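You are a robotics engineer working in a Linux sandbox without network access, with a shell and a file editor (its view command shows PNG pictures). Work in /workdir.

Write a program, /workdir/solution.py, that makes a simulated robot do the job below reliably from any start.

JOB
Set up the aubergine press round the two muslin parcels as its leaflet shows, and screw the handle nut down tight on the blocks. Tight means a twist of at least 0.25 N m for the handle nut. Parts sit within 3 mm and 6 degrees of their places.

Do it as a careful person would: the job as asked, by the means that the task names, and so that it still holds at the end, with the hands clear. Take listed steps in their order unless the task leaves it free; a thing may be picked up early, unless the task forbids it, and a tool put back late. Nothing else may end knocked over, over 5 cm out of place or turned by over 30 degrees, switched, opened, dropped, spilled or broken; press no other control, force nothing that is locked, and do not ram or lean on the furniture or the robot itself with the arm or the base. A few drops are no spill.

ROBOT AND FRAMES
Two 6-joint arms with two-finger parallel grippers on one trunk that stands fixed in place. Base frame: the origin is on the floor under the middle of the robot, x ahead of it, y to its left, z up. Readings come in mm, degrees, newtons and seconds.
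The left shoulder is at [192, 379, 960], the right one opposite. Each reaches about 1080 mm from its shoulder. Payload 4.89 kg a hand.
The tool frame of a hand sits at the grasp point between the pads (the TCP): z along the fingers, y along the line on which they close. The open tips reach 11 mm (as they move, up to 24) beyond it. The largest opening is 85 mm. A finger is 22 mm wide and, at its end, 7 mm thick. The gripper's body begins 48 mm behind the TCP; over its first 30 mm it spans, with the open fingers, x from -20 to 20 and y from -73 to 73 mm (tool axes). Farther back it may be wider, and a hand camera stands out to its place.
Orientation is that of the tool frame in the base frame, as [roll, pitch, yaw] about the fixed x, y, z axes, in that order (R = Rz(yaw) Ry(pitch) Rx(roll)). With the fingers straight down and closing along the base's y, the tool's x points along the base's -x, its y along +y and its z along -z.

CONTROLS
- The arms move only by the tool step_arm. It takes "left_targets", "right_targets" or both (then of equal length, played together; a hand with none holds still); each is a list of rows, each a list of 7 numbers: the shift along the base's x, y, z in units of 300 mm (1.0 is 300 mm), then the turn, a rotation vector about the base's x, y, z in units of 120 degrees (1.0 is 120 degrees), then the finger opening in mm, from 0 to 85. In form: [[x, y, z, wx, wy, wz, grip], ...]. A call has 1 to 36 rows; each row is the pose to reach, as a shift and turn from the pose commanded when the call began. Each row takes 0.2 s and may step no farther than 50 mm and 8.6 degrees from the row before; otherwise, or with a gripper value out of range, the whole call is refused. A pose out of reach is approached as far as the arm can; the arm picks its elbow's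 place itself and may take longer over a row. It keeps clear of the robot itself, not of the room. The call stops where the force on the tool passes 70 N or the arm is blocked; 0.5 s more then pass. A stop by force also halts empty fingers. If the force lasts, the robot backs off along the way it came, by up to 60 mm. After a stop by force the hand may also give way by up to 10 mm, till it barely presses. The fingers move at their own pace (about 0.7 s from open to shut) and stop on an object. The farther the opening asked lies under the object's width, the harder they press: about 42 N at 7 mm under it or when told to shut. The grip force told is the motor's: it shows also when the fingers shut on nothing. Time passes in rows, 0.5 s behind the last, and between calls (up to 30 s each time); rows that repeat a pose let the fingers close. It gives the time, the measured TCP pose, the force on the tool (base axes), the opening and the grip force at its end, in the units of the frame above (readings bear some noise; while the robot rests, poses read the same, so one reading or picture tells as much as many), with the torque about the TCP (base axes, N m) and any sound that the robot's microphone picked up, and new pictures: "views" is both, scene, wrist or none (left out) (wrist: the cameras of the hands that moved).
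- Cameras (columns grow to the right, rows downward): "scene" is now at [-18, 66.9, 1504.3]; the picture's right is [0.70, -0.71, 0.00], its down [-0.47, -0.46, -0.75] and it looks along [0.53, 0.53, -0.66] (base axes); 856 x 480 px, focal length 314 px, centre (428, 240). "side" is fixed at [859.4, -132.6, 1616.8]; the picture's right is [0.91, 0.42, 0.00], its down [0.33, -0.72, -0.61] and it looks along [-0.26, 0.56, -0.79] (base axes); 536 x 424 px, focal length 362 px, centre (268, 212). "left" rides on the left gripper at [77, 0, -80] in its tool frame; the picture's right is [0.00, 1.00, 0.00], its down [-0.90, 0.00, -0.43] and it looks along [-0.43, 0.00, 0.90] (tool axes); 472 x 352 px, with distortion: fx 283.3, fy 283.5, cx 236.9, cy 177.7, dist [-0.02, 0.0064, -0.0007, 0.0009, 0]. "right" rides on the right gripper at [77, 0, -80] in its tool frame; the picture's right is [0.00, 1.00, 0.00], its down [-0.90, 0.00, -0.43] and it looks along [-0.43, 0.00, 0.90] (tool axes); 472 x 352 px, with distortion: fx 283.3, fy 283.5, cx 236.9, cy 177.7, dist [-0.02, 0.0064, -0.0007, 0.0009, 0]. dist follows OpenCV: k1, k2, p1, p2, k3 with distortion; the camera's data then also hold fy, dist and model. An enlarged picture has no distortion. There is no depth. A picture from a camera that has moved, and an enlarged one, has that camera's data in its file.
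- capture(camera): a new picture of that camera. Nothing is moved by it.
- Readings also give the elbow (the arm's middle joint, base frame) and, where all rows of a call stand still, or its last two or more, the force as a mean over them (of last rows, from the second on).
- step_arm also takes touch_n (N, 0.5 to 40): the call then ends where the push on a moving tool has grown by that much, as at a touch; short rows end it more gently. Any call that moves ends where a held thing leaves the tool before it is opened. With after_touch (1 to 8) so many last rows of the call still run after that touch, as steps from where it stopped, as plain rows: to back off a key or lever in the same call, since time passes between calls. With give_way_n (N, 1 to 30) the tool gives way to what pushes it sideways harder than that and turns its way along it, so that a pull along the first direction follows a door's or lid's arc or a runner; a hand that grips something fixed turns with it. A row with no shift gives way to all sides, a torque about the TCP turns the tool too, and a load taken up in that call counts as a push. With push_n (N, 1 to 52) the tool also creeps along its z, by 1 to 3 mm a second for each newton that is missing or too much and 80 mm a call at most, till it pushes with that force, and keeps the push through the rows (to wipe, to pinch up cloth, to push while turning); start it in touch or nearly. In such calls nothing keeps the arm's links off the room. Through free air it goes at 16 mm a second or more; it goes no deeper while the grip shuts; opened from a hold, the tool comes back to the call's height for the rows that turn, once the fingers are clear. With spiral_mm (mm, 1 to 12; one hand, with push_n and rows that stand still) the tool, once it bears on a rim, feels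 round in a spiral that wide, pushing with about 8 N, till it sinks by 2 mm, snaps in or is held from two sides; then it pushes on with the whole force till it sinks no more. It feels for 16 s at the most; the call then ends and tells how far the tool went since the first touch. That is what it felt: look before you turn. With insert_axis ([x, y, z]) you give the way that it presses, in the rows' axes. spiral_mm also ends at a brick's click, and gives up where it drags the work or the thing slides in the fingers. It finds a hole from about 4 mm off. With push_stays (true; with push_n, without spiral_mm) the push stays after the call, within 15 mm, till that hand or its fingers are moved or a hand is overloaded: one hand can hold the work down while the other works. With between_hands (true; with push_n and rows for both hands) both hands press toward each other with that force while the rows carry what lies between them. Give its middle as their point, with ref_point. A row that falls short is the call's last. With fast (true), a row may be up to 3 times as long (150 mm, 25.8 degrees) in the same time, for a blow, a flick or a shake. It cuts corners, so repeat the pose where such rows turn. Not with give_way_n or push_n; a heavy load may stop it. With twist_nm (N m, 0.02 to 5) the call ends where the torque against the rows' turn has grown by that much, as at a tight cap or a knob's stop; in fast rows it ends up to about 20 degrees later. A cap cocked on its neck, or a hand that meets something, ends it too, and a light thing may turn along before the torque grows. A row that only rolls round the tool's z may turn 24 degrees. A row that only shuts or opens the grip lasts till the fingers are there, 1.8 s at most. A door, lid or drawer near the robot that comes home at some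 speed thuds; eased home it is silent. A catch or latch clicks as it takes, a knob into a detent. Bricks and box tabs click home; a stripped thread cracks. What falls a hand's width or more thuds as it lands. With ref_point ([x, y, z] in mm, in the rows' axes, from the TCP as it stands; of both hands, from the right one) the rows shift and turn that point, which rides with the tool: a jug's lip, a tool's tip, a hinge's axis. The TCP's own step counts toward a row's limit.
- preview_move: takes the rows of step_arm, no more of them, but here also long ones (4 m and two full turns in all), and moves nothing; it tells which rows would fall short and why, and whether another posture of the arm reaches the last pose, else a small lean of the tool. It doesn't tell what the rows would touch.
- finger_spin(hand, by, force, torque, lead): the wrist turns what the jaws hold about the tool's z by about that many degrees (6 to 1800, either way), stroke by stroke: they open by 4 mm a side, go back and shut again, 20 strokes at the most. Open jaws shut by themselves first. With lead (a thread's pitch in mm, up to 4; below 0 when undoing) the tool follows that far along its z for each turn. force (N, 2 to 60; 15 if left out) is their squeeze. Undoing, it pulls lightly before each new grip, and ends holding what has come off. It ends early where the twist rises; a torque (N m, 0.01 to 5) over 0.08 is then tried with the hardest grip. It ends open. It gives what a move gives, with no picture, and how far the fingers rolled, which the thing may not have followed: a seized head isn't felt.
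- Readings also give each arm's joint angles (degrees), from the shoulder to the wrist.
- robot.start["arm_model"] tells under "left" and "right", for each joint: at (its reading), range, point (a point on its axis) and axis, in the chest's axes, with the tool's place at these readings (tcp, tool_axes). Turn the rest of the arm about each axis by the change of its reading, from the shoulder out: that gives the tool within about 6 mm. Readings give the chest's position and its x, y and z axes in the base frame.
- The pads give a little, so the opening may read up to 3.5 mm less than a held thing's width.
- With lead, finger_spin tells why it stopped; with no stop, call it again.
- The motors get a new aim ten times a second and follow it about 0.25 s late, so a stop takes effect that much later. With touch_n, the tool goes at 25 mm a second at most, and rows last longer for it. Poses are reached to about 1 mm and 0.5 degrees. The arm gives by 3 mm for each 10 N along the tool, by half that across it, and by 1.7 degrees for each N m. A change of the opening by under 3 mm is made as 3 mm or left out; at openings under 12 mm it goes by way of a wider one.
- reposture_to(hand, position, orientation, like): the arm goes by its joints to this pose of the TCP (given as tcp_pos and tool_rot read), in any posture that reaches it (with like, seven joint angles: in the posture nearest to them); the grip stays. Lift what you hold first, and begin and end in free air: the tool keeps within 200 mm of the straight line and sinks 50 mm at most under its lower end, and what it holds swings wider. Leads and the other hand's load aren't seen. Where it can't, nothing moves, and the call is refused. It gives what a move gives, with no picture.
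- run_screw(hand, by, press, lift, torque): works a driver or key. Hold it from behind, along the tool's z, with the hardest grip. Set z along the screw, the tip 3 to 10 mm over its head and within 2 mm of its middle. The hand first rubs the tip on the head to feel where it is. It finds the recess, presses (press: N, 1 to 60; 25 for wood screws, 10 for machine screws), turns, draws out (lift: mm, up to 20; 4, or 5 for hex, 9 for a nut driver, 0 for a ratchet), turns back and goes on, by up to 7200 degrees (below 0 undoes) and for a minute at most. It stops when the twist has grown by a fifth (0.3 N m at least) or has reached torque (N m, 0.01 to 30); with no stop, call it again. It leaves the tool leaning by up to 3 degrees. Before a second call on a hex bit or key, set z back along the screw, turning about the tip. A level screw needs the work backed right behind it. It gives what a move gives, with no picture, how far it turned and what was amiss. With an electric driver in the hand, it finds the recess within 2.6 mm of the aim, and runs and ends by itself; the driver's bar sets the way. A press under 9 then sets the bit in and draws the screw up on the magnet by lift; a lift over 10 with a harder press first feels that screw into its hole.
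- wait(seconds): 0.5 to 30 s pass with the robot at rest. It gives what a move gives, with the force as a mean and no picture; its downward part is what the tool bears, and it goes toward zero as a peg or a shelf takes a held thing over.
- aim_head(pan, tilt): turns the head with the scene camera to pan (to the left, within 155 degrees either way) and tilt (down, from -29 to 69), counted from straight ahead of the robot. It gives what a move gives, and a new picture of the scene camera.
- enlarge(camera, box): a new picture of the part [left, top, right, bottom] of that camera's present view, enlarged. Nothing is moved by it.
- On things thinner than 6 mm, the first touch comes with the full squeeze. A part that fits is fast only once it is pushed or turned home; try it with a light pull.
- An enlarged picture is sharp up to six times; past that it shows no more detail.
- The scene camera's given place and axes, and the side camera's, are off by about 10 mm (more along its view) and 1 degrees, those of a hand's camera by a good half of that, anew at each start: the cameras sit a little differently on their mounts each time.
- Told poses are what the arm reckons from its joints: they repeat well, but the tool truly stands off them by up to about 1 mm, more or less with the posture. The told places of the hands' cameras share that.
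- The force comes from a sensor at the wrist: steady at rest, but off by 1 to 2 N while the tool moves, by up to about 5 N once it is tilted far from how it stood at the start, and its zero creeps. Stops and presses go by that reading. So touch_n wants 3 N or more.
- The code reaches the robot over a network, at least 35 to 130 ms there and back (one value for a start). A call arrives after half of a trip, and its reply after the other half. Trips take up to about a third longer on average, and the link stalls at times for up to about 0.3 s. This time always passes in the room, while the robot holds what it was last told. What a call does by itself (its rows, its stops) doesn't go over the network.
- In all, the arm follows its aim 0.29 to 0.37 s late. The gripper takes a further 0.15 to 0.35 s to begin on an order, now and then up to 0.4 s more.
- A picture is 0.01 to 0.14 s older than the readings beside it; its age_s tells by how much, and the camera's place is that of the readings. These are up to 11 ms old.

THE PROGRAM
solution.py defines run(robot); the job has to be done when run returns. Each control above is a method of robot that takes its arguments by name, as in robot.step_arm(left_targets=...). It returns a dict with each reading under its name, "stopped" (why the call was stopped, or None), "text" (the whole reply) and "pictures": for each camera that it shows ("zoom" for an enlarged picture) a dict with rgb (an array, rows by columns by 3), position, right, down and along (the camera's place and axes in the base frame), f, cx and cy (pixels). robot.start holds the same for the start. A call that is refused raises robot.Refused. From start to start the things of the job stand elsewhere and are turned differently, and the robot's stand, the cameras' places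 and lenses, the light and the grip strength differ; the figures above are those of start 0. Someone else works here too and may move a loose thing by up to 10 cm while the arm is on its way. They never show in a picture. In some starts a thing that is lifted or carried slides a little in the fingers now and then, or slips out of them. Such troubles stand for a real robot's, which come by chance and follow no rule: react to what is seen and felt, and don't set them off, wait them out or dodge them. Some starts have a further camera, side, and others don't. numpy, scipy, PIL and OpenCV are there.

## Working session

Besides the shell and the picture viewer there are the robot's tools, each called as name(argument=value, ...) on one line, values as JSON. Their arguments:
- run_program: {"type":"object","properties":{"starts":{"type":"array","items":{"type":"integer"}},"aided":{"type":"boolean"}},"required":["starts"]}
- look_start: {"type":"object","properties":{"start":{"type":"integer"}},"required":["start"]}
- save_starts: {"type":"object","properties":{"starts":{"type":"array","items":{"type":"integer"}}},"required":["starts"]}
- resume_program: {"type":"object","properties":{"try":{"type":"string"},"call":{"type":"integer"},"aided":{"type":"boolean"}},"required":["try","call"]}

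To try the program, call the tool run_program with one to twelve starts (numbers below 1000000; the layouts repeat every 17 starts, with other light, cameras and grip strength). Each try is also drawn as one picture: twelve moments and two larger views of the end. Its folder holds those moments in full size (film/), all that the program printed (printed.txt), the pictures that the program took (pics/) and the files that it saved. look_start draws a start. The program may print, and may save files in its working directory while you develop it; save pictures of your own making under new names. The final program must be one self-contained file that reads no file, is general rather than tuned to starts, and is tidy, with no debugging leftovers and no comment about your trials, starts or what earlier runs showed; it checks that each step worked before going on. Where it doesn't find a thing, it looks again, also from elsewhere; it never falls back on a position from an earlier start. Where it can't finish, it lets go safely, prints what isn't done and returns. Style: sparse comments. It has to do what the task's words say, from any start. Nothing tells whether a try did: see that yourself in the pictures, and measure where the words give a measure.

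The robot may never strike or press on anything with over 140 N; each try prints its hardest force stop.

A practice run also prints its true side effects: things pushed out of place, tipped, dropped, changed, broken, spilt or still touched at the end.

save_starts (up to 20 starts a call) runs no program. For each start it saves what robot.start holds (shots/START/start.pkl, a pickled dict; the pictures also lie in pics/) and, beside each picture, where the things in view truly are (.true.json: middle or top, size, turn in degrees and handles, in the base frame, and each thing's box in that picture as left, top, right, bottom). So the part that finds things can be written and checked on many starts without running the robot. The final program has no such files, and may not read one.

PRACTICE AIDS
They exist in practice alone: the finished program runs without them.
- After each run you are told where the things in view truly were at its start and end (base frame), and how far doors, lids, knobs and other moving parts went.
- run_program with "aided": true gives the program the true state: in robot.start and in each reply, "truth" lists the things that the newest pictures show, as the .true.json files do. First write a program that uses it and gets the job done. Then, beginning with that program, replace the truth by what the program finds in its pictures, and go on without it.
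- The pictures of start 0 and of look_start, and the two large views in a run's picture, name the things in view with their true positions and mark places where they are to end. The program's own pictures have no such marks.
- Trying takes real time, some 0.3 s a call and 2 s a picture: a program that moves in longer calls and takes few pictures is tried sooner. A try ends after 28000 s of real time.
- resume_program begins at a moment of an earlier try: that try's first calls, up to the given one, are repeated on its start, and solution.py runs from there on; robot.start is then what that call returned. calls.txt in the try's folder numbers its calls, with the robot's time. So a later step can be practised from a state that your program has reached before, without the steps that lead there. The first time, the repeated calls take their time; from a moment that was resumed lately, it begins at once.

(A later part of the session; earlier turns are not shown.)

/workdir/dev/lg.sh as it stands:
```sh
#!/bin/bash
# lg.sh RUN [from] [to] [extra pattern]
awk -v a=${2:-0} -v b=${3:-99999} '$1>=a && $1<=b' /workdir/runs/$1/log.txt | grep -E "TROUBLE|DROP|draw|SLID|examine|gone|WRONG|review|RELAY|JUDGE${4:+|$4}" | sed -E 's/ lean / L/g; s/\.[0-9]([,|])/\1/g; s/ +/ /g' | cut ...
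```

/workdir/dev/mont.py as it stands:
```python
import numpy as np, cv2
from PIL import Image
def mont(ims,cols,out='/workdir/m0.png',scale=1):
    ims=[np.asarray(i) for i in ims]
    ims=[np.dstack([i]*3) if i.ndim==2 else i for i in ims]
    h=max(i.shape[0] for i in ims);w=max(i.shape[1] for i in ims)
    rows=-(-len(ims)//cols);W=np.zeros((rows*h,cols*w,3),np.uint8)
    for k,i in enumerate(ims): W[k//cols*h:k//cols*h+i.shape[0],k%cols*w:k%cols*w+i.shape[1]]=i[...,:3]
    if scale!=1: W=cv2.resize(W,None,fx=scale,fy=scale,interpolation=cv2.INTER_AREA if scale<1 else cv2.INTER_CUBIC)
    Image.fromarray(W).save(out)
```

run_program(starts=[46,47,48,49,50,51,52,53,54,55,56,57])

```text
start 46: the program ran to its end; ended at 919 s after 440 calls; force stops 0; side effects: none; picture: runs/040_start46/film.png
truly, at the start (base frame, mm): red press pan middle [750.0, -60.0, 813.0], turned -81.0 degrees; basket stave middle [827.0, 175.0, 795.0], turned -79.0 degrees; basket stave middle [888.0, 261.0, 795.0], turned 80.0 degrees; basket stave middle [987.0, 265.0, 790.0], turned -44.0 degrees; basket stave middle [769.0, 303.0, 795.0], turned -124.0 degrees; basket stave middle [920.0, 290.0, 795.0], turned -90.0 degrees; basket stave middle [952.0, 194.0, 795.0], turned 98.0 degrees; basket stave middle [689.0, 85.0, 795.0], turned -141.0 degrees; basket stave middle [886.0, 83.0, 795.0], turned 20.0 degrees; steel hoop middle [737.0, 200.0, 754.0], turned -90.0 degrees; muslin parcel middle [889.0, -272.0, 771.0], turned 99.0 degrees; half board middle [809.0, -268.0, 758.0], turned -88.0 degrees; pressing block middle [678.0, -235.0, 757.0], turned 75.0 degrees; muslin parcel middle [882.0, -382.0, 771.0], turned -88.0 degrees; half board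 middle [813.0, -384.0, 758.0], turned -88.0 degrees; pressing block middle [683.0, -286.0, 757.0], turned 100.0 degrees
truly, at the end (base frame, mm): red press pan middle [750.0, -60.0, 813.0], turned -81.0 degrees; basket stave middle [750.0, -6.0, 802.0], turned 9.0 degrees; basket stave middle [716.0, -27.0, 802.0], turned -127.0 degrees; basket stave middle [812.0, -50.0, 802.0], turned -82.0 degrees; basket stave middle [727.0, -102.0, 802.0], turned 144.0 degrees; basket stave middle [706.0, -67.0, 802.0], turned -81.0 degrees; basket stave middle [767.0, -112.0, 802.0], turned -170.0 degrees; basket stave middle [802.0, -91.0, 802.0], turned -126.0 degrees; basket stave middle [791.0, -16.0, 802.0], turned -36.0 degrees; steel hoop middle [758.0, -59.0, 845.0], turned 113.0 degrees; muslin parcel middle [733.0, -63.0, 792.0], turned 99.0 degrees; half board middle [786.0, -55.0, 831.0], turned -81.0 degrees; pressing block middle [761.0, -75.0, 852.0], turned 97.0 degrees; muslin parcel middle [786.0, -55.0, 792.0], turned -84.0 degrees; half board middle [733.0, -62.0, 831.0], turned 98.0 degrees; pressing block middle [758.0, -42.0, 852.0], turned -83.0 degrees
tight [] 16 t=919 ["the parcel isn't where it was"]

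start 47: the program ran to its end; ended at 946 s after 446 calls; force stops 0; side effects: none; picture: runs/040_start47/film.png
truly, at the start (base frame, mm): red press pan middle [830.0, -111.0, 813.0], turned 82.0 degrees; basket stave middle [896.0, 183.0, 795.0], turned -112.0 degrees; basket stave middle [884.0, 109.0, 795.0], turned -132.0 degrees; basket stave middle [737.0, 246.0, 795.0], turned -102.0 degrees; basket stave middle [710.0, 43.0, 795.0], turned -152.0 degrees; basket stave middle [920.0, 240.0, 795.0], turned -90.0 degrees; basket stave middle [824.0, 211.0, 795.0], turned -85.0 degrees; basket stave middle [988.0, 224.0, 790.0], turned -135.0 degrees; basket stave middle [949.0, 47.0, 795.0], turned 96.0 degrees; steel hoop middle [737.0, 150.0, 754.0], turned -90.0 degrees; muslin parcel middle [876.0, -306.0, 771.0], turned -89.0 degrees; half board middle [807.0, -307.0, 758.0], turned -89.0 degrees; pressing block middle [705.0, -275.0, 757.0], turned -89.0 degrees; muslin parcel middle [878.0, -422.0, 771.0], turned -89.0 degrees; half board middle [809.0, -423.0, 758.0], turned -89.0 degrees; pressing block middle [706.0, -327.0, 757.0], turned -89.0 degrees
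truly, at the end (base frame, mm): red press pan middle [830.0, -111.0, 813.0], turned 82.0 degrees; basket stave middle [768.0, -102.0, 802.0], turned 82.0 degrees; basket stave middle [875.0, -117.0, 802.0], turned -97.0 degrees; basket stave middle [788.0, -67.0, 802.0], turned -143.0 degrees; basket stave middle [854.0, -152.0, 802.0], turned -143.0 degrees; basket stave middle [779.0, -142.0, 802.0], turned -53.0 degrees; basket stave middle [829.0, -56.0, 802.0], turned 173.0 degrees; basket stave middle [814.0, -163.0, 802.0], turned 172.0 degrees; basket stave middle [864.0, -77.0, 802.0], turned 127.0 degrees; steel hoop middle [822.0, -110.0, 845.0], turned 23.0 degrees; muslin parcel middle [848.0, -113.0, 792.0], turned -97.0 degrees; half board middle [795.0, -105.0, 831.0], turned 82.0 degrees; pressing block middle [819.0, -126.0, 852.0], turned -97.0 degrees; muslin parcel middle [796.0, -106.0, 792.0], turned 82.0 degrees; half board middle [847.0, -113.0, 831.0], turned -98.0 degrees; pressing block middle [825.0, -91.0, 852.0], turned -99.0 degrees
tight [] 16 t=946 []

start 48: the program ran to its end; ended at 940 s after 450 calls; force stops 0; side effects: none; picture: runs/040_start48/film.png
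truly, at the start (base frame, mm): red press pan middle [763.0, -63.0, 813.0], turned -8.0 degrees; basket stave middle [834.0, 302.0, 795.0], turned -88.0 degrees; basket stave middle [989.0, 216.0, 790.0], turned -129.0 degrees; basket stave middle [803.0, 115.0, 795.0], turned 45.0 degrees; basket stave middle [744.0, 102.0, 795.0], turned 151.0 degrees; basket stave middle [989.0, 270.0, 790.0], turned 176.0 degrees; basket stave middle [907.0, 245.0, 795.0], turned -88.0 degrees; basket stave middle [883.0, 105.0, 795.0], turned -71.0 degrees; basket stave middle [938.0, 132.0, 795.0], turned 73.0 degrees; steel hoop middle [725.0, 208.0, 754.0], turned -88.0 degrees; muslin parcel middle [902.0, -282.0, 771.0], turned -87.0 degrees; half board middle [832.0, -285.0, 758.0], turned -87.0 degrees; pressing block middle [667.0, -318.0, 757.0], turned 175.0 degrees; muslin parcel middle [908.0, -408.0, 771.0], turned -75.0 degrees; half board middle [837.0, -401.0, 758.0], turned -87.0 degrees; pressing block middle [731.0, -323.0, 757.0], turned 148.0 degrees
truly, at the end (base frame, mm): red press pan middle [762.0, -63.0, 813.0], turned -8.0 degrees; basket stave middle [731.0, -11.0, 802.0], turned 37.0 degrees; basket stave middle [796.0, -97.0, 802.0], turned 37.0 degrees; basket stave middle [710.0, -47.0, 802.0], turned -99.0 degrees; basket stave middle [771.0, 0.0, 802.0], turned 172.0 degrees; basket stave middle [807.0, -21.0, 802.0], turned 127.0 degrees; basket stave middle [720.0, -87.0, 802.0], turned 127.0 degrees; basket stave middle [756.0, -107.0, 802.0], turned -8.0 degrees; basket stave middle [817.0, -62.0, 802.0], turned 82.0 degrees; steel hoop middle [763.0, -53.0, 845.0], turned 69.0 degrees; muslin parcel middle [759.0, -80.0, 792.0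], turned 172.0 degrees; half board middle [767.0, -29.0, 831.0], turned -9.0 degrees; pressing block middle [746.0, -51.0, 852.0], turned 171.0 degrees; muslin parcel middle [767.0, -28.0, 792.0], turned -9.0 degrees; half board middle [760.0, -79.0, 831.0], turned 171.0 degrees; pressing block middle [781.0, -57.0, 852.0], turned 171.0 degrees
tight [] 16 t=940 ["the left arm didn't arrive (stopped in row 8", "the half board isn't where it was"]

start 49: the program ran to its end; ended at 1040 s after 511 calls; force stops 0; side effects: none; picture: runs/040_start49/film.png
truly, at the start (base frame, mm): red press pan middle [859.0, -28.0, 813.0], turned -179.0 degrees; basket stave middle [841.0, 323.0, 795.0], turned -88.0 degrees; basket stave middle [885.0, 263.0, 795.0], turned -88.0 degrees; basket stave middle [944.0, 192.0, 795.0], turned -76.0 degrees; basket stave middle [877.0, 157.0, 795.0], turned 114.0 degrees; basket stave middle [879.0, 208.0, 795.0], turned -83.0 degrees; basket stave middle [987.0, 271.0, 790.0], turned -90.0 degrees; basket stave middle [915.0, 205.0, 795.0], turned -88.0 degrees; basket stave middle [766.0, 127.0, 795.0], turned -64.0 degrees; steel hoop middle [728.0, 254.0, 754.0], turned 106.0 degrees; muslin parcel middle [882.0, -242.0, 771.0], turned -89.0 degrees; half board middle [813.0, -242.0, 758.0], turned -89.0 degrees; pressing block middle [711.0, -209.0, 757.0], turned -89.0 degrees; muslin parcel middle [883.0, -358.0, 771.0], turned -89.0 degrees; half board middle [814.0, -358.0, 758.0], turned -89.0 degrees; pressing block middle [712.0, -261.0, 757.0], turned -89.0 degrees
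truly, at the end (base frame, mm): red press pan middle [823.0, -29.0, 813.0], turned 165.0 degrees; basket stave middle [775.0, -65.0, 802.0], turned 120.0 degrees; basket stave middle [769.0, -25.0, 802.0], turned 75.0 degrees; basket stave middle [834.0, 14.0, 802.0], turned -15.0 degrees; basket stave middle [807.0, -90.0, 802.0], turned 166.0 degrees; basket stave middle [867.0, -11.0, 802.0], turned -60.0 degrees; basket stave middle [873.0, -52.0, 802.0], turned -105.0 degrees; basket stave middle [794.0, 9.0, 802.0], turned -150.0 degrees; basket stave middle [848.0, -85.0, 802.0], turned -150.0 degrees; steel hoop middle [821.0, -37.0, 845.0], turned 16.0 degrees; muslin parcel middle [814.0, -63.0, 792.0], turned 166.0 degrees; half board middle [815.0, -63.0, 831.0], turned 164.0 degrees; pressing block middle [837.0, -43.0, 852.0], turned -15.0 degrees; muslin parcel middle [826.0, -12.0, 792.0], turned -16.0 degrees; half board middle [829.0, -13.0, 831.0], turned -16.0 degrees; pressing block middle [806.0, -33.0, 852.0], turned -16.0 degrees
tight [] 16 t=1040 ['the parcel slipped out', "the fingers don't get down to the nut's hub"]

start 50: the program ran to its end; ended at 847 s after 405 calls; force stops 0; side effects: none; picture: runs/040_start50/film.png
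truly, at the start (base frame, mm): red press pan middle [737.0, -79.0, 813.0], turned -91.0 degrees; basket stave middle [872.0, 250.0, 795.0], turned 95.0 degrees; basket stave middle [779.0, 78.0, 795.0], turned -23.0 degrees; basket stave middle [739.0, 284.0, 795.0], turned 116.0 degrees; basket stave middle [681.0, 77.0, 795.0], turned 147.0 degrees; basket stave middle [984.0, 253.0, 790.0], turned -90.0 degrees; basket stave middle [863.0, 180.0, 795.0], turned -37.0 degrees; basket stave middle [796.0, 282.0, 795.0], turned -138.0 degrees; basket stave middle [864.0, 106.0, 795.0], turned 95.0 degrees; steel hoop middle [699.0, 177.0, 754.0], turned -1.0 degrees; muslin parcel middle [895.0, -286.0, 771.0], turned -91.0 degrees; half board middle [826.0, -285.0, 758.0], turned -91.0 degrees; pressing block middle [725.0, -250.0, 757.0], turned -91.0 degrees; muslin parcel middle [894.0, -402.0, 771.0], turned -91.0 degrees; half board middle [825.0, -401.0, 758.0], turned -91.0 degrees; pressing block middle [724.0, -302.0, 757.0], turned -91.0 degrees
truly, at the end (base frame, mm): red press pan middle [737.0, -79.0, 813.0], turned -91.0 degrees; basket stave middle [691.0, -78.0, 802.0], turned -91.0 degrees; basket stave middle [783.0, -117.0, 802.0], turned 45.0 degrees; basket stave middle [707.0, -117.0, 802.0], turned 134.0 degrees; basket stave middle [799.0, -79.0, 802.0], turned 89.0 degrees; basket stave middle [745.0, -133.0, 802.0], turned 179.0 degrees; basket stave middle [746.0, -25.0, 802.0], turned -1.0 degrees; basket stave middle [784.0, -41.0, 802.0], turned 134.0 degrees; basket stave middle [708.0, -41.0, 802.0], turned -136.0 degrees; steel hoop middle [745.0, -78.0, 845.0], turned -77.0 degrees; muslin parcel middle [720.0, -79.0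, 792.0], turned 89.0 degrees; half board middle [772.0, -79.0, 831.0], turned -92.0 degrees; pressing block middle [746.0, -61.0, 852.0], turned 90.0 degrees; muslin parcel middle [773.0, -80.0, 792.0], turned -88.0 degrees; half board middle [720.0, -79.0, 831.0], turned 89.0 degrees; pressing block middle [744.0, -97.0, 852.0], turned 88.0 degrees
tight [] 16 t=847 []

start 51: the program ran to its end; ended at 735 s after 369 calls; force stops 0; side effects: none; picture: runs/040_start51/film.png
truly, at the start (base frame, mm): red press pan middle [696.0, 438.0, 813.0], turned -39.0 degrees; basket stave middle [398.0, 667.0, 795.0], turned 91.0 degrees; basket stave middle [563.0, 682.0, 795.0], turned 152.0 degrees; basket stave middle [547.0, 644.0, 795.0], turned -41.0 degrees; basket stave middle [541.0, 496.0, 795.0], turned -124.0 degrees; basket stave middle [573.0, 823.0, 790.0], turned -137.0 degrees; basket stave middle [504.0, 728.0, 795.0], turned 27.0 degrees; basket stave middle [626.0, 773.0, 790.0], turned -141.0 degrees; basket stave middle [639.0, 657.0, 795.0], turned -41.0 degrees; steel hoop middle [477.0, 570.0, 754.0], turned -125.0 degrees; muslin parcel middle [907.0, 367.0, 771.0], turned -43.0 degrees; half board middle [860.0, 316.0, 758.0], turned -43.0 degrees; pressing block middle [741.0, 234.0, 757.0], turned 141.0 degrees; muslin parcel middle [992.0, 287.0, 771.0], turned -43.0 degrees; half board middle [945.0, 237.0, 758.0], turned -43.0 degrees; pressing block middle [804.0, 230.0, 757.0], turned -43.0 degrees
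truly, at the end (base frame, mm): red press pan middle [696.0, 438.0, 813.0], turned -39.0 degrees; basket stave middle [667.0, 404.0, 802.0], turned -39.0 degrees; basket stave middle [736.0, 486.0, 802.0], turned 141.0 degrees; basket stave middle [755.0, 451.0, 802.0], turned -84.0 degrees; basket stave middle [743.0, 411.0, 802.0], turned -129.0 degrees; basket stave middle [706.0, 392.0, 802.0], turned -175.0 degrees; basket stave middle [660.0, 479.0, 802.0], turned 51.0 degrees; basket stave middle [648.0, 440.0, 802.0], turned 95.0 degrees; basket stave middle [696.0, 499.0, 802.0], turned 7.0 degrees; steel hoop middle [702.0, 445.0, 845.0], turned 120.0 degrees; muslin parcel middle [685.0, 425.0, 792.0], turned 140.0 degrees; half board middle [719.0, 466.0, 831.0], turned -39.0 degrees; pressing block middle [715.0, 434.0, 852.0], turned 140.0 degrees; muslin parcel middle [719.0, 465.0, 792.0], turned -40.0 degrees; half board middle [684.0, 424.0, 831.0], turned 140.0 degrees; pressing block middle [688.0, 456.0, 852.0], turned -39.0 degrees
tight [] 16 t=735 []

start 52: the program ran to its end; ended at 839 s after 403 calls; force stops 0; side effects: none; picture: runs/040_start52/film.png
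truly, at the start (base frame, mm): red press pan middle [761.0, -116.0, 813.0], turned -88.0 degrees; basket stave middle [796.0, 260.0, 795.0], turned -51.0 degrees; basket stave middle [832.0, 177.0, 795.0], turned -91.0 degrees; basket stave middle [729.0, 259.0, 795.0], turned 60.0 degrees; basket stave middle [735.0, 33.0, 795.0], turned -36.0 degrees; basket stave middle [871.0, 174.0, 795.0], turned -175.0 degrees; basket stave middle [984.0, 184.0, 790.0], turned -88.0 degrees; basket stave middle [862.0, 227.0, 795.0], turned -106.0 degrees; basket stave middle [871.0, 27.0, 795.0], turned -12.0 degrees; steel hoop middle [718.0, 149.0, 754.0], turned -91.0 degrees; muslin parcel middle [879.0, -318.0, 771.0], turned -89.0 degrees; half board middle [810.0, -319.0, 758.0], turned -89.0 degrees; pressing block middle [708.0, -287.0, 757.0], turned -89.0 degrees; muslin parcel middle [881.0, -433.0, 771.0], turned -89.0 degrees; half board middle [812.0, -435.0, 758.0], turned -89.0 degrees; pressing block middle [709.0, -339.0, 757.0], turned -89.0 degrees
truly, at the end (base frame, mm): red press pan middle [761.0, -116.0, 813.0], turned -88.0 degrees; basket stave middle [806.0, -77.0, 802.0], turned -43.0 degrees; basket stave middle [716.0, -117.0, 802.0], turned -88.0 degrees; basket stave middle [824.0, -115.0, 802.0], turned 92.0 degrees; basket stave middle [809.0, -153.0, 802.0], turned 47.0 degrees; basket stave middle [730.0, -79.0, 802.0], turned -133.0 degrees; basket stave middle [733.0, -155.0, 802.0], turned -44.0 degrees; basket stave middle [768.0, -62.0, 802.0], turned 2.0 degrees; basket stave middle [771.0, -170.0, 802.0], turned 2.0 degrees; steel hoop middle [770.0, -117.0, 845.0], turned -88.0 degrees; muslin parcel middle [796.0, -115.0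, 792.0], turned -90.0 degrees; half board middle [796.0, -115.0, 831.0], turned -89.0 degrees; pressing block middle [771.0, -98.0, 852.0], turned -89.0 degrees; muslin parcel middle [743.0, -117.0, 792.0], turned 92.0 degrees; half board middle [743.0, -117.0, 831.0], turned 91.0 degrees; pressing block middle [770.0, -134.0, 852.0], turned 92.0 degrees
tight [] 16 t=839 []

start 53: the program ran to its end; ended at 1756 s after 624 calls; force stops 0; side effects: none; picture: runs/040_start53/film.png
truly, at the start (base frame, mm): red press pan middle [774.0, -49.0, 813.0], turned -96.0 degrees; basket stave middle [815.0, 297.0, 795.0], turned -175.0 degrees; basket stave middle [693.0, 297.0, 795.0], turned 165.0 degrees; basket stave middle [850.0, 170.0, 795.0], turned -90.0 degrees; basket stave middle [755.0, 298.0, 795.0], turned -71.0 degrees; basket stave middle [889.0, 117.0, 795.0], turned -37.0 degrees; basket stave middle [893.0, 211.0, 795.0], turned -59.0 degrees; basket stave middle [954.0, 230.0, 795.0], turned -88.0 degrees; basket stave middle [763.0, 95.0, 795.0], turned 48.0 degrees; steel hoop middle [737.0, 200.0, 754.0], turned -90.0 degrees; muslin parcel middle [906.0, -265.0, 771.0], turned -95.0 degrees; half board middle [700.0, -329.0, 758.0], turned -18.0 degrees; pressing block middle [673.0, -229.0, 757.0], turned 3.0 degrees; muslin parcel middle [895.0, -380.0, 771.0], turned -95.0 degrees; half board middle [798.0, -372.0, 758.0], turned -73.0 degrees; pressing block middle [740.0, -254.0, 757.0], turned 95.0 degrees
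truly, at the end (base frame, mm): red press pan middle [774.0, -49.0, 813.0], turned -96.0 degrees; basket stave middle [815.0, 297.0, 795.0], turned -175.0 degrees; basket stave middle [693.0, 297.0, 795.0], turned 165.0 degrees; basket stave middle [850.0, 170.0, 795.0], turned -90.0 degrees; basket stave middle [755.0, 298.0, 795.0], turned -71.0 degrees; basket stave middle [889.0, 117.0, 795.0], turned -37.0 degrees; basket stave middle [893.0, 211.0, 795.0], turned -59.0 degrees; basket stave middle [954.0, 230.0, 795.0], turned -88.0 degrees; basket stave middle [763.0, 95.0, 795.0], turned 48.0 degrees; steel hoop middle [737.0, 200.0, 754.0], turned -90.0 degrees; muslin parcel middle [809.0, -53.0, 792.0], turned -95.0 degrees; half board middle [701.0, -330.0, 758.0], turned -19.0 degrees; pressing block middle [674.0, -230.0, 757.0], turned 3.0 degrees; muslin parcel middle [874.0, -374.0, 762.0], turned 145.0 degrees; half board middle [799.0, -373.0, 758.0], turned -73.0 degrees; pressing block middle [741.0, -256.0, 757.0], turned 95.0 degrees
NOT DONE None ['1 x parcel not set', '8 x stave not set', '1 x hoop not set', '2 x half board not set', '2 x block not set', '1 x handle nut not set', "the nut isn't tight"] 1 t=1756 ["the right arm didn't arrive (stopped in row ", "the parcel isn't where it was", "the parcel isn't where it was", "the parcel isn't where it was", "the parcel isn't where it was", "the parcel isn't where it was", "the parcel isn't where it was", 'the parcel slipped out', "the parcel isn't where it was", "the parcel isn't where it was", "the parcel isn't where it was", "the parcel isn't where it was", "the parcel isn't where it was", "the parcel isn't where it was", "the parcel isn't where it was", "the parcel isn't where it was", "the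 parcel isn't where it was"]

start 54: the program ran to its end; ended at 944 s after 450 calls; force stops 0; side effects: none; picture: runs/040_start54/film.png
truly, at the start (base frame, mm): red press pan middle [798.0, -111.0, 813.0], turned -91.0 degrees; basket stave middle [850.0, 240.0, 795.0], turned -90.0 degrees; basket stave middle [885.0, 60.0, 795.0], turned 114.0 degrees; basket stave middle [792.0, 38.0, 795.0], turned 34.0 degrees; basket stave middle [850.0, 60.0, 795.0], turned -90.0 degrees; basket stave middle [880.0, 126.0, 795.0], turned 107.0 degrees; basket stave middle [983.0, 217.0, 790.0], turned -104.0 degrees; basket stave middle [920.0, 120.0, 795.0], turned -90.0 degrees; basket stave middle [893.0, 193.0, 795.0], turned -114.0 degrees; steel hoop middle [737.0, 150.0, 754.0], turned -90.0 degrees; muslin parcel middle [881.0, -313.0, 771.0], turned -93.0 degrees; half board middle [790.0, -346.0, 758.0], turned -7.0 degrees; pressing block middle [778.0, -256.0, 757.0], turned -101.0 degrees; muslin parcel middle [875.0, -429.0, 771.0], turned -93.0 degrees; half board middle [817.0, -429.0, 758.0], turned 82.0 degrees; pressing block middle [677.0, -328.0, 757.0], turned 131.0 degrees
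truly, at the end (base frame, mm): red press pan middle [798.0, -111.0, 813.0], turned -91.0 degrees; basket stave middle [808.0, -57.0, 802.0], turned 179.0 degrees; basket stave middle [754.0, -110.0, 802.0], turned 89.0 degrees; basket stave middle [844.0, -150.0, 802.0], turned 44.0 degrees; basket stave middle [768.0, -148.0, 802.0], turned 134.0 degrees; basket stave middle [846.0, -74.0, 802.0], turned 134.0 degrees; basket stave middle [770.0, -73.0, 802.0], turned -136.0 degrees; basket stave middle [806.0, -165.0, 802.0], turned -1.0 degrees; basket stave middle [861.0, -112.0, 802.0], turned 89.0 degrees; steel hoop middle [806.0, -111.0, 845.0], turned -91.0 degrees; muslin parcel middle [834.0, -111.0, 792.0], turned -90.0 degrees; half board middle [835.0, -113.0, 831.0], turned -92.0 degrees; pressing block middle [807.0, -95.0, 852.0], turned -92.0 degrees; muslin parcel middle [782.0, -109.0, 792.0], turned 91.0 degrees; half board middle [780.0, -110.0, 831.0], turned 88.0 degrees; pressing block middle [807.0, -128.0, 852.0], turned 88.0 degrees
tight [] 16 t=944 ['the parcel slipped out', "the left arm didn't arrive (stopped in row 4"]

start 55: the program ran to its end; ended at 839 s after 403 calls; force stops 0; side effects: none; picture: runs/040_start55/film.png
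truly, at the start (base frame, mm): red press pan middle [828.0, 48.0, 813.0], turned -83.0 degrees; basket stave middle [890.0, 306.0, 795.0], turned 104.0 degrees; basket stave middle [890.0, 348.0, 795.0], turned -165.0 degrees; basket stave middle [850.0, 270.0, 795.0], turned -90.0 degrees; basket stave middle [799.0, 200.0, 795.0], turned -4.0 degrees; basket stave middle [901.0, 403.0, 795.0], turned 92.0 degrees; basket stave middle [948.0, 394.0, 795.0], turned 101.0 degrees; basket stave middle [682.0, 188.0, 795.0], turned 7.0 degrees; basket stave middle [890.0, 232.0, 795.0], turned 163.0 degrees; steel hoop middle [737.0, 300.0, 754.0], turned -90.0 degrees; muslin parcel middle [912.0, -167.0, 771.0], turned 83.0 degrees; half board middle [842.0, -191.0, 758.0], turned -91.0 degrees; pressing block middle [742.0, -154.0, 757.0], turned -91.0 degrees; muslin parcel middle [931.0, -305.0, 771.0], turned -79.0 degrees; half board middle [839.0, -307.0, 758.0], turned -91.0 degrees; pressing block middle [750.0, -197.0, 757.0], turned 104.0 degrees
truly, at the end (base frame, mm): red press pan middle [828.0, 48.0, 813.0], turned -83.0 degrees; basket stave middle [794.0, 82.0, 802.0], turned 52.0 degrees; basket stave middle [783.0, 42.0, 802.0], turned 97.0 degrees; basket stave middle [870.0, 92.0, 802.0], turned 142.0 degrees; basket stave middle [830.0, 103.0, 802.0], turned 7.0 degrees; basket stave middle [843.0, -4.0, 802.0], turned 7.0 degrees; basket stave middle [890.0, 56.0, 802.0], turned 97.0 degrees; basket stave middle [879.0, 16.0, 802.0], turned 52.0 degrees; basket stave middle [804.0, 6.0, 802.0], turned 142.0 degrees; steel hoop middle [837.0, 49.0, 845.0], turned 82.0 degrees; muslin parcel middle [812.0, 46.0, 792.0], turned 97.0 degrees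; half board middle [863.0, 53.0, 831.0], turned -83.0 degrees; pressing block middle [835.0, 67.0, 852.0], turned -81.0 degrees; muslin parcel middle [863.0, 51.0, 792.0], turned -82.0 degrees; half board middle [811.0, 45.0, 831.0], turned 97.0 degrees; pressing block middle [839.0, 32.0, 852.0], turned 99.0 degrees
tight [] 16 t=839 ["the half board isn't where it was"]

start 56: the program ran to its end; ended at 795 s after 396 calls; force stops 0; side effects: none; picture: runs/040_start56/film.png
truly, at the start (base frame, mm): red press pan middle [818.0, 27.0, 813.0], turned -82.0 degrees; basket stave middle [876.0, 322.0, 795.0], turned -41.0 degrees; basket stave middle [883.0, 204.0, 795.0], turned 75.0 degrees; basket stave middle [846.0, 261.0, 795.0], turned -91.0 degrees; basket stave middle [845.0, 201.0, 795.0], turned -91.0 degrees; basket stave middle [789.0, 364.0, 795.0], turned 7.0 degrees; basket stave middle [808.0, 403.0, 795.0], turned -12.0 degrees; basket stave middle [875.0, 268.0, 795.0], turned 77.0 degrees; basket stave middle [915.0, 200.0, 795.0], turned -91.0 degrees; steel hoop middle [727.0, 249.0, 754.0], turned -63.0 degrees; muslin parcel middle [894.0, -186.0, 771.0], turned -92.0 degrees; half board middle [811.0, -177.0, 758.0], turned 91.0 degrees; pressing block middle [725.0, -146.0, 757.0], turned -92.0 degrees; muslin parcel middle [890.0, -302.0, 771.0], turned -92.0 degrees; half board middle [821.0, -299.0, 758.0], turned -92.0 degrees; pressing block middle [723.0, -198.0, 757.0], turned -92.0 degrees
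truly, at the end (base frame, mm): red press pan middle [818.0, 27.0, 813.0], turned -82.0 degrees; basket stave middle [870.0, -5.0, 802.0], turned 53.0 degrees; basket stave middle [820.0, 81.0, 802.0], turned -172.0 degrees; basket stave middle [794.0, -15.0, 802.0], turned -37.0 degrees; basket stave middle [860.0, 71.0, 802.0], turned -37.0 degrees; basket stave middle [834.0, -25.0, 802.0], turned 7.0 degrees; basket stave middle [880.0, 36.0, 802.0], turned -83.0 degrees; basket stave middle [774.0, 21.0, 802.0], turned -83.0 degrees; basket stave middle [784.0, 61.0, 802.0], turned 53.0 degrees; steel hoop middle [827.0, 28.0, 845.0], turned -146.0 degrees; muslin parcel middle [855.0, 31.0, 792.0], turned -80.0 degrees; half board middle [801.0, 24.0, 831.0], turned 98.0 degrees; pressing block middle [825.0, 45.0, 852.0], turned -82.0 degrees; muslin parcel middle [802.0, 24.0, 792.0], turned 97.0 degrees; half board middle [853.0, 32.0, 831.0], turned -82.0 degrees; pressing block middle [830.0, 11.0, 852.0], turned -82.0 degrees
tight [] 16 t=795 ["the half board isn't where it was"]

start 57: the program ran to its end; ended at 737 s after 372 calls; force stops 0; side effects: none; picture: runs/040_start57/film.png
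truly, at the start (base frame, mm): red press pan middle [820.0, -15.0, 813.0], turned -90.0 degrees; basket stave middle [987.0, 253.0, 790.0], turned 150.0 degrees; basket stave middle [880.0, 184.0, 795.0], turned -134.0 degrees; basket stave middle [808.0, 146.0, 795.0], turned 161.0 degrees; basket stave middle [890.0, 271.0, 795.0], turned -67.0 degrees; basket stave middle [915.0, 342.0, 795.0], turned -90.0 degrees; basket stave middle [989.0, 357.0, 790.0], turned 111.0 degrees; basket stave middle [823.0, 239.0, 795.0], turned -89.0 degrees; basket stave middle [733.0, 142.0, 795.0], turned -51.0 degrees; steel hoop middle [732.0, 251.0, 754.0], turned -90.0 degrees; muslin parcel middle [888.0, -221.0, 771.0], turned -94.0 degrees; half board middle [819.0, -216.0, 758.0], turned -94.0 degrees; pressing block middle [720.0, -175.0, 757.0], turned -94.0 degrees; muslin parcel middle [894.0, -345.0, 771.0], turned -122.0 degrees; half board middle [812.0, -320.0, 758.0], turned 82.0 degrees; pressing block middle [716.0, -226.0, 757.0], turned -94.0 degrees
truly, at the end (base frame, mm): red press pan middle [820.0, -15.0, 813.0], turned -90.0 degrees; basket stave middle [828.0, -69.0, 802.0], turned 180.0 degrees; basket stave middle [829.0, 39.0, 802.0], turned 179.0 degrees; basket stave middle [790.0, -53.0, 802.0], turned 135.0 degrees; basket stave middle [791.0, 23.0, 802.0], turned 45.0 degrees; basket stave middle [867.0, 23.0, 802.0], turned -46.0 degrees; basket stave middle [883.0, -15.0, 802.0], turned 89.0 degrees; basket stave middle [775.0, -15.0, 802.0], turned 90.0 degrees; basket stave middle [867.0, -53.0, 802.0], turned -136.0 degrees; steel hoop middle [828.0, -15.0, 845.0], turned -75.0 degrees; muslin parcel middle [803.0, -15.0,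 792.0], turned 89.0 degrees; half board middle [855.0, -15.0, 831.0], turned -90.0 degrees; pressing block middle [829.0, -33.0, 852.0], turned -90.0 degrees; muslin parcel middle [856.0, -16.0, 792.0], turned -90.0 degrees; half board middle [802.0, -15.0, 831.0], turned 90.0 degrees; pressing block middle [829.0, 2.0, 852.0], turned -90.0 degrees
tight [] 16 t=737 []
```

```bash
cd /workdir/dev; ./lg.sh 040_start53 0 330 'rescue|plan|bite|pass|set_down|grip|hold|look|down|STOP' | cut -c1-140 | head -70; echo; ./lg.sh 040_start49 0 9999 'fetch|lift|nut|find_pan|tight' | cut -c1-140 | head -40
```

```text
 41 98s plan 0 parcel(906,-264,771|-95.5 L0.0) right 12.00 34.50 50.50 2.12 direct
 43 118s look parcel(905,-265,770|-95.4 L0.0) [-0.89 -0.52 -0. ] 0.97
 44 122s down [ 0.4 0.27 -0.71 -0.04 -0.1 -0.29] [ 0.6 -0.1 0.2] None
 45 122s look parcel(905,-265,770|-95.3 L0.0) [ 0.07 -0.04 -0. ] 0.96
 46 125s grip 34.00 36.20 [0.3 0.5 0.3]
 48 127s hold [0.06 0.75 0.02 0.01 0.02 0.08] 0.87 34.00 [-0. 1.5] 0.64 0.76
 50 130s hold [0.09 0.25 0.01 0.02 0.01 0.16] 0.87 34.00 [-0. 3.] 0.77 0.82
 55 139s plan 1 parcel(895,-380,771|-95.2 L0.0) right 12.00 34.50 50.50 2.12 direct
 57 142s look parcel(895,-380,770|-95.3 L0.0) [-0.7 0.32 -0. ] 0.98
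 58 146s down [ 0.13 0.35 0.54 0.01 -0.1 0.03] [-0.6 -0.3 0.7] None
 59 146s look parcel(895,-381,771|-95.3 L0.0) [-0.18 -0.78 0. ] 0.97
 60 148s grip 33.70 35.80 [-0.7 -0.4 0.8]
 62 150s hold [-0.03 1.22 0.02 0.03 -0.04 -0.16] 0.93 33.70 [-0. -1.5] 0.56 0.56
 63 156s STOP stopped in row 21 (right hand): the held thing left the tool; the commanded pose is now the measured one
 63 156s TROUBLE the right arm didn't arrive (stopped in row 21 (right hand): the held thing left the tool; the commanded pose is now the me
 79 183s review 1 14
 85 206s examine parcel(808,-157,769|2.8 L47.2) 0.83 parcel(808,-157,768|2.9 L47.5) 0.82 0.70
 85 206s plan 1 parcel(808,-157,769|2.9 L47.2) right 35.00 81.30 85 12.50 RELAY [ 893.85 -286.64]
 88 224s look parcel(808,-157,769|3.1 L47.2) [0.04 0.09 0. ] 0.72
 89 227s down [ 4.24 -0.49 -23.15 -0.2 -0.02 0.27] [-0.1 -0.3 0.9] stopped in row 12 (right
 90 229s bite 9 247
 91 229s look parcel(808,-158,769|5.8 L47.2) [ 0.32 -0.77 0. ] 0.50
 92 231s TROUBLE the parcel isn't where it was
 109 260s review 1 14
 115 282s examine parcel(812,-158,768|-1.5 L49.7) 0.85 parcel(812,-158,768|-1.3 L49.9) 0.83 0.70
 115 282s plan 1 parcel(812,-158,768|-1.4 L49.7) right 35.00 81.30 85 15.00 RELAY [ 870.47 -380.68]
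 118 300s look parcel(812,-157,768|-0.8 L49.7) [-0.29 0.54 0. ] 0.81
 119 303s down [ 5.75 -1. -24.79 0.32 -0.01 0. ] [-0.4 -0.5 0. ] stopped in row 14 (right
 120 305s bite 3 247
 121 305s look parcel(811,-159,768|-2.1 L49.7) [-1.16 -1.82 0. ] 0.19
 122 307s TROUBLE the parcel isn't where it was
 139 336s review 1 14
 145 359s examine parcel(809,-160,768|-179.4 L53.8) 0.84 parcel(809,-159,769|-179.0 L52.9) 0.80 0.67
 145 359s rescue parcel(809,-159,768|-179.1 L53.8) -0.59 right 36.20 51.50 66.50
 147 374s look parcel(809,-159,768|-178.5 L53.8) [-0.24 0.38 -0. ] 0.69
 148 380s down [ 0.14 -0.22 0.46 -0.1 0.1 -0.13] [ 2.2 0.9 -1.4] None
 148 380s bite 174 170
 149 380s look parcel(809,-160,768|-178.7 L53.8) [ 0.71 -0.59 0. ] 0.51
 150 383s grip 52.40 36.50 [ 2.2 0.6 -1.3]
 152 385s hold [-0.01 -0.06 0.24 -0. 0.05 9.01] 0.70 52.40 [-0. 0.] 0.65 0.65
 154 388s hold [ 0.01 -0.93 -0.16 -0.01 0.01 -5.72] 0.71 52.40 [-0.03 -1.5 ] 0.65 0.64
 155 393s set_down [-0.53 -1.47 0.15 0.14 -0.08 0.18] [-0.5 0.7 -0.1] stopped in row 21 (right
 169 433s examine parcel(902,-264,763|-0.6 L87.6) 0.82 parcel(902,-264,764|-0.6 L88.1) 0.81 0.64
 169 433s plan 1 parcel(902,-264,764|-0.6 L87.6) right 55.00 81.30 85 14.55 RELAY [ 883.17 -402.68]
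 171 444s look parcel(903,-263,764|-0.5 L87.6) [ 1.02 1.3 -0. ] 0.65
 172 449s down [-0.68 -0.24 -0.44 0.28 0.08 -0.15] [-1. -0.7 3.4] None
 172 449s bite 176 185
 173 449s look parcel(902,-263,764|0.5 L87.6) [-1.21 0.42 -0. ] 0.30
 174 451s TROUBLE the parcel isn't where it was
 191 492s examine parcel(919,-264,764|-1.0 L82.3) 0.66 parcel(918,-264,765|178.9 L88.8) 0.74 0.59
 191 492s plan 1 parcel(918,-264,765|178.9 L88.8) right 45.00 81.30 85 14.50 RELAY [ 883.17 -402.68]
 193 504s look parcel(919,-265,765|178.9 L88.8) [ 1.1 -0.65 0. ] 0.80
 194 508s down [ 0.5 -0.36 -0.14 0.26 -0.09 0.12] [2.4 0.4 0.1] None
 194 508s bite 209 209
 195 508s look parcel(920,-265,765|176.0 L88.8) [ 0.33 -0.27 -0. ] 0.37
 196 510s TROUBLE the parcel isn't where it was
 213 554s examine parcel(919,-263,762|178.8 L81.8) 0.74 parcel(919,-265,763|179.0 L86.1) 0.84 0.66
 213 554s plan 1 parcel(919,-265,763|179.0 L86.1) right 45.00 81.30 85 15.10 RELAY [ 883.17 -402.68]
 216 571s look parcel(920,-266,763|-178.4 L86.1) [ 0.94 -1. -0. ] 0.68
 217 576s down [-0.48 -0.43 -1.23 -0.27 0.08 0.24] [0.4 0.9 1.8] None
 217 576s bite 198 209
 218 576s look parcel(920,-266,763|-178.3 L86.1) [0.12 0.13 0. ] 0.29
 219 577s TROUBLE the parcel isn't where it was
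 236 623s examine parcel(929,-266,766|-0.6 L83.5) 0.83 parcel(929,-266,765|-0.6 L83.5) 0.82 0.65
 236 623s rescue parcel(929,-266,766|-0.6 L83.5) -0.11 right 19.11 51.50 66.50
 238 638s look parcel(928,-266,766|-0.7 L83.5) [-1.47 0.48 -0. ] 0.75
 239 643s down [ 0.03 -0.11 -0.25 0.03 -0.26 -0.27] [-0.4 0. 1.2] None
 239 643s bite 316 319
 240 643s look parcel(928,-265,766|-1.0 L83.5) [-0.06 0.37 -0. ] 0.66
 241 645s grip 54.00 35.00 [-0.7 0.1 1.5]

 41 96s found handle nut(687,-364,763|73.3 L0.0) 1.52
 52 140s fetch [-40. -0.56] 11.50 [ 1. 0. -1.] None
 53 142s lift 11.50 [ -1. -0.7 -20.5] None
 55 148s fetched [-10.5 0.98 -9.46 -0.23 -1.1 0.26] [ 3.1 -2.6 -4.6] stopped in row 14 (left 
 64 167s find_pan pan(822,-30,812|165.3 L0.0) 0.83
 70 179s review 0 16
 78 194s TROUBLE the parcel slipped out
 94 225s examine parcel(880,-369,771|-84.3 L0.0) 0.83 parcel(880,-369,770|-84.0 L1.1) 0.90 0.87
 180 408s plan 6 stave(987,269,790|91.6 L0.0) left 15.00 32 48 6.27 RELAY [681.4 -30.47]
 216 492s hold [ -2.45 0.27 -18.28 0.08 1.52 0.05] 0.91 12.00 [18.2 -1.5] 0.86 0.55 SLID
 230 513s hold [ -4.7 -0.1 -19.62 0. 3.03 -0.03] 0.88 12.00 [19.5 -3. ] 0.73 0.45 SLID
 317 674s hold [-0.95 0.04 -2.86 0. 3.08 -0.03] 0.94 72.00 [ 2.55 -3. ] 0.87 0.55 SLID
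 322 681s plan 15 handle nut(687,-364,763|73.3 L0.0) right 0.00 29.50 45.50 0.78 direct
 324 686s look handle nut(687,-363,763|74.2 L0.0) [0.54 0.86 0. ] 0.78
 326 689s look handle nut(687,-364,763|74.9 L0.0) [ 0.29 -0.09 0. ] 0.68
 339 714s nut [-1.2 0.38 -0.03 -0. -0. 0.38] 134.60 0.70
 346 729s nut [-1.13 0.08 0.22 0. 0. 0.18] 133.81 0.72
 353 742s nut [-0.97 -0.18 0.05 -0. 0. 0.05] 133.07 0.68
 360 756s nut [-0.66 -0. 0.02 -0.01 -0. -0.34] 132.18 0.73
 367 770s nut [-1.3 0.06 0.29 0. 0. -0.13] 131.49 0.54
 374 784s nut [-0.61 0.02 0.47 0. 0. 0.07] 131.05 0.75
 381 798s nut [-1.63 -0.05 -0.04 0. -0. -0. ] 130.34 0.64
 388 813s nut [-1.33 -0.05 -0.18 -0. 0. -0.04] 129.15 0.74
 395 827s nut [-0.88 -0.13 0.22 -0.01 0. 0.3 ] 128.09 0.67
 402 841s nut [-0.7 0.02 -0.42 -0. 0. -0.09] 126.77 0.64
 409 855s nut [-0.53 0.15 -0.06 0. -0. -0.11] 125.73 0.65
 416 869s nut [-0.24 0.12 -0.04 -0.03 0.01 -0.49] 124.91 0.56
 435 903s tight [0. 0.19 0.25 0.19 0.15 0.09 0.02 0.23 0.34 0.41 0.45 0.38 0.37 0.31 0.23 0.19 0.44] 29.60 None
 439 909s nut [-0.15 0.33 -0.38 -0.05 0.01 0.83] 123.34 0.54
 446 921s tight [0. 0.28 0.2 0.29 0.08] 30.10 stopped in row 3 (right 
 450 925s nut [ 0.14 0.17 -0.31 -0.05 -0.02 -69.19] 122.93 0.61
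 452 935s TROUBLE the fingers don't get down to the nut's hub
 460 948s nut [ -0.02 -0.25 0.68 0.02 -0.12 -71.88] 123.59 0.62
 478 984s tight [ 0. 0.18 0.18 0.12 0.04 -0.01 0.3 0.36 0.44 0.39 0.3 0.28 0.2 0.31 0.01] 30.10 stopped in row 4 (right 
 482 988s nut [-0.53 0.03 -0.77 -0. 0. 70.07] 122.25 0.57
 502 1026s tight [ 0. 0.3 0.23 0.14 0.09 -0.03 0.23 0.43 0.45 0.41 0.34 0.27 0.23 0.17 0.12 0.05 0.14] 28.80 None
```

```bash
cd /workdir/dev; ./lg.sh 040_start53 241 9999 'rescue|plan|bite|pass|set_down|grip|look|STOP' | cut -c1-120 | grep -v review | head -60; grep -h "tight" ../runs/040_*/log.txt | cut -c1-150; grep STOP ../runs/040_start49/log.txt | cut -c1-200; cat mv.py
```

```text
 241 645s grip 54.00 35.00 [-0.7 0.1 1.5]
 246 657s set_down [-0.02 -5.25 0.09 -0.16 -0.19 -0.29] [-0.2 0.2 0.9] stopped in row 18 (right
 260 700s examine parcel(895,-382,763|90.5 L86.5) 0.81 parcel(894,-381,765|90.8 L87.3) 0.82 0.66
 260 700s plan 1 parcel(895,-382,763|90.5 L86.5) right 45.00 81.30 85 14.70 RELAY [ 883.17 -402.68]
 262 715s look parcel(896,-381,763|88.3 L86.5) [ 1.61 0.79 -0. ] 0.58
 263 717s TROUBLE the parcel isn't where it was
 280 760s examine parcel(894,-382,763|-89.5 L87.3) 0.79 parcel(894,-381,765|-89.3 L88.1) 0.81 0.65
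 280 760s rescue parcel(894,-382,764|-89.5 L87.3) -0.05 right 2.68 51.50 66.50
 282 773s look parcel(894,-383,764|-88.8 L87.3) [-0.37 -1.01 0. ] 0.70
 283 778s bite 319 319
 284 778s look parcel(894,-383,764|-88.5 L87.3) [-0.1 -0.39 0. ] 0.65
 285 779s grip 53.30 29.60 [ 0. -0.2 0.4]
 290 791s set_down [ 0.63 -2.77 0.31 -0.11 -0.33 -0.19] [0.3 0.2 0.9] stopped in row 20 (right
 304 830s examine parcel(909,-261,761|-179.7 L82.2) 0.63 parcel(907,-262,764|-179.6 L89.0) 0.78 0.61
 304 830s rescue parcel(907,-262,764|-179.6 L89.0) -0.02 right 0.96 51.50 66.50
 306 845s look parcel(907,-262,764|-179.1 L89.0) [-0.22 -0.1 0. ] 0.75
 307 849s bite 309 308
 308 849s look parcel(907,-262,764|-178.7 L89.0) [ 0.05 -0.26 0. ] 0.72
 309 852s grip 52.40 36.50 [0.1 0.6 0.2]
 310 854s STOP stopped in row 5 (right hand): the held thing left the tool; the commanded pose is now the measured one
 311 854s TROUBLE the parcel slipped out
 327 895s examine parcel(881,-278,764|-132.0 L84.5) 0.72 parcel(881,-278,765|-132.1 L85.0) 0.76 0.59
 327 895s rescue parcel(881,-277,764|-132.1 L84.5) -0.10 right 5.49 51.50 66.50
 329 910s look parcel(879,-280,764|-132.2 L84.5) [-1.92 -2.29 0. ] 0.70
 330 914s bite 324 319
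 331 914s look parcel(881,-279,764|-132.0 L84.5) [1.65 0.46 0. ] 0.58
 332 917s grip 54.40 36.40 [ 0.5 -0.3 0.6]
 334 920s TROUBLE the parcel isn't where it was
 351 964s examine parcel(883,-277,759|46.3 L86.7) 0.72 parcel(882,-277,761|46.7 L86.5) 0.73 0.58
 351 964s plan 1 parcel(883,-277,759|46.6 L86.7) right 45.00 81.30 85 16.97 RELAY [ 883.17 -402.68]
 354 983s look parcel(883,-278,759|47.9 L86.7) [ 0.45 -0.99 0. ] 0.55
 355 984s TROUBLE the parcel isn't where it was
 372 1028s examine parcel(881,-277,764|-132.9 L87.4) 0.80 parcel(881,-277,764|-132.9 L87.6) 0.79 0.63
 372 1028s rescue parcel(881,-277,764|-132.9 L87.4) -0.04 right 2.58 51.50 66.50
 374 1042s look parcel(881,-277,764|-132.9 L87.4) [0.03 0.48 0. ] 0.73
 375 1046s bite 306 307
 376 1046s look parcel(881,-277,764|-132.7 L87.4) [ 0.38 -0.02 0. ] 0.72
 377 1048s grip 52.70 32.50 [ 0.2 -0.4 1.1]
 382 1059s set_down [-0.6 -2.71 0.32 0.07 -0.15 -0.1 ] [1.3 0.5 0.3] stopped in row 19 (right
 396 1101s examine parcel(896,-381,763|-89.9 L86.3) 0.77 parcel(896,-381,764|-89.8 L87.9) 0.79 0.63
 396 1101s rescue parcel(896,-381,763|-90.0 L86.3) -0.06 right 3.67 51.50 66.50
 398 1114s look parcel(895,-381,763|-89.5 L86.3) [-0.93 -0.29 0. ] 0.52
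 399 1116s TROUBLE the parcel isn't where it was
 416 1159s examine parcel(898,-382,765|90.0 L86.6) 0.78 parcel(896,-381,764|90.3 L86.8) 0.81 0.65
 416 1159s plan 1 parcel(896,-381,765|90.0 L86.6) right 55.00 81.30 85 17.04 RELAY [ 883.17 -402.68]
 418 1172s look parcel(895,-382,765|87.9 L86.6) [-1.55 -0.42 -0. ] 0.65
 419 1177s bite 185 185
 420 1177s look parcel(895,-382,765|87.5 L86.6) [ 0.7 -0.33 0. ] 0.30
 421 1179s TROUBLE the parcel isn't where it was
 438 1221s examine parcel(897,-364,763|-91.2 L86.9) 0.78 parcel(897,-364,764|-91.4 L87.6) 0.79 0.63
 438 1221s rescue parcel(897,-364,763|-91.5 L86.9) -0.05 right 3.07 51.50 58.50
 440 1233s look parcel(897,-363,763|-91.7 L86.9) [-0.31 0.97 0. ] 0.84
 441 1238s bite 304 307
 442 1238s look parcel(896,-363,763|-91.6 L86.9) [-0.39 -0.33 0. ] 0.60
 443 1240s grip 53.30 30.70 [ 0. -0.5 1.4]
 448 1251s set_down [-0.07 -1.04 -0.41 -0.23 0.12 -0.1 ] [-0.2 0. 0.3] stopped in row 20 (right
 462 1290s examine parcel(907,-264,765|1.2 L86.8) 0.82 parcel(907,-264,764|1.3 L87.5) 0.83 0.66
 462 1290s plan 1 parcel(907,-264,764|1.4 L86.8) right 55.00 81.30 85 18.04 RELAY [ 883.17 -402.68]
 464 1302s look parcel(908,-262,764|3.4 L86.8) [ 0.43 1.55 -0. ] 0.56
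 465 1304s TROUBLE the parcel isn't where it was
 408  862s tight [ 0.    0.18  0.19  0.1   0.13  0.02  0.16  0.27  0.38  0.32  0.37  0.38  0.32  0.28  0.22  0.17 -0.16] 29.50 stopped in row 4 (right
 431  904s tight [ 0.    0.23  0.29  0.3   0.31  0.28  0.22  0.07  0.07  0.05 -0.06 -0.01  0.35  0.4   0.26  0.22  0.14] 30.00 None
 416  892s tight [ 0.    0.19  0.2   0.15  0.1  -0.02  0.13  0.26  0.33  0.3   0.33  0.27  0.31  0.27  0.24  0.19  0.38] 29.60 None
 437  932s tight [0.   0.04 0.05 0.2  0.29 0.36 0.3  0.32 0.41 0.35 0.28 0.26 0.14 0.36 0.56] 29.90 None
 441  925s tight [0.   0.04 0.08 0.09 0.24 0.21 0.25 0.31 0.16 0.21 0.26 0.26 0.14 0.22 0.45 0.49] 30.00 None
 435  903s tight [0.   0.19 0.25 0.19 0.15 0.09 0.02 0.23 0.34 0.41 0.45 0.38 0.37 0.31 0.23 0.19 0.44] 29.60 None
 446  921s tight [0.   0.28 0.2  0.29 0.08] 30.10 stopped in row 3 (right 
 478  984s tight [ 0.    0.18  0.18  0.12  0.04 -0.01  0.3   0.36  0.44  0.39  0.3   0.28  0.2   0.31  0.01] 30.10 stopped in row 4 (right 
 502 1026s tight [ 0.    0.3   0.23  0.14  0.09 -0.03  0.23  0.43  0.45  0.41  0.34  0.27  0.23  0.17  0.12  0.05  0.14] 28.80 None
 376  795s tight [ 0.    0.18  0.21  0.19  0.1  -0.03  0.05  0.26  0.35  0.38  0.35  0.29  0.3   0.23  0.1   0.15 -0.27] 29.70 stopped in row 3 (right
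 396  832s tight [0.   0.05 0.04 0.15 0.3  0.42 0.45 0.34 0.37 0.28 0.28 0.23 0.23 0.49] 29.90 None
 360  722s tight [ 0.   -0.09 -0.04  0.01 -0.07  0.14  0.18  0.3   0.37  0.33  0.21  0.22  0.21  0.18  0.1   0.28  0.47] 30.10 None
 374  788s tight [0.   0.23 0.17 0.18 0.09 0.06 0.19 0.28 0.33 0.38 0.31 0.25 0.21 0.19 0.19 0.17 0.38] 29.90 None
 394  825s tight [ 0.    0.02 -0.03  0.26  0.23  0.42  0.35  0.33  0.32  0.25  0.21  0.18  0.12 -0.08] 29.50 stopped in row 4 (right 
 430  912s tight [ 0.    0.08  0.12  0.04 -0.02  0.05  0.14  0.24  0.36  0.45  0.37  0.35  0.34  0.27  0.18  0.14  0.38] 29.90 None
 441  930s tight [0.   0.16 0.17 0.23 0.81] 29.90 None
 394  824s tight [0.   0.04 0.08 0.15 0.28 0.31 0.46 0.49] 29.20 None
 387  781s tight [0.   0.05 0.03 0.22 0.31 0.46] 29.30 None
 363  723s tight [ 0.    0.18  0.12  0.11 -0.02  0.21  0.37  0.47] 29.20 None
  77  194s   STOP stopped in row 5 (right hand): the held thing left the tool; the commanded pose is now the measured one
 419  878s   STOP stopped in row 12 (right hand): the torque grew by the amount asked; the commanded pose is now the measured one
 442  915s   STOP stopped in row 2 (right hand): the torque grew by the amount asked; the commanded pose is now the measured one
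 446  921s   STOP stopped in row 3 (right hand): the torque grew by the amount asked; the commanded pose is now the measured one
 464  962s   STOP stopped in row 2 (right hand): the torque grew by the amount asked; the commanded pose is now the measured one
 478  984s   STOP stopped in row 4 (right hand): the torque grew by the amount asked; the commanded pose is now the measured one
 486 1001s   STOP stopped in row 2 (right hand): the torque grew by the amount asked; the commanded pose is now the measured one
import sys,glob;sys.path.insert(0,'/workdir/dev')
from mont import *
d=glob.glob('/workdir/runs/'+sys.argv[1]+'*')[0]; a,b=int(sys.argv[2]),int(sys.argv[3]); pat=sys.argv[4] if len(sys.argv)>4 else ''
F=[f for f in sorted(glob.glob(d+'/v*.jpg')) if a<=int(f.split('/v')[-1][:4])<=b and any(p in f.split('/')[-1] for p in pat.split(','))]
ims=[]
for f in F:
    im=np.array(Image.open(f)); im=cv2.resize(im,(378,282),interpolation=cv2.INTER_AREA) if len(F)>6 else im; cv2.putText(im,f.split('/')[-1][1:-4],(4,16),0,.55,(255,255,0),2); ims.append(im)
mont(ims,min(len(ims),3 if len(ims)<=9 else 4))
```

```bash
cd /workdir/dev; python3 mv.py 040_start53 85 241 examine,look
```

```text
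(no output)
```

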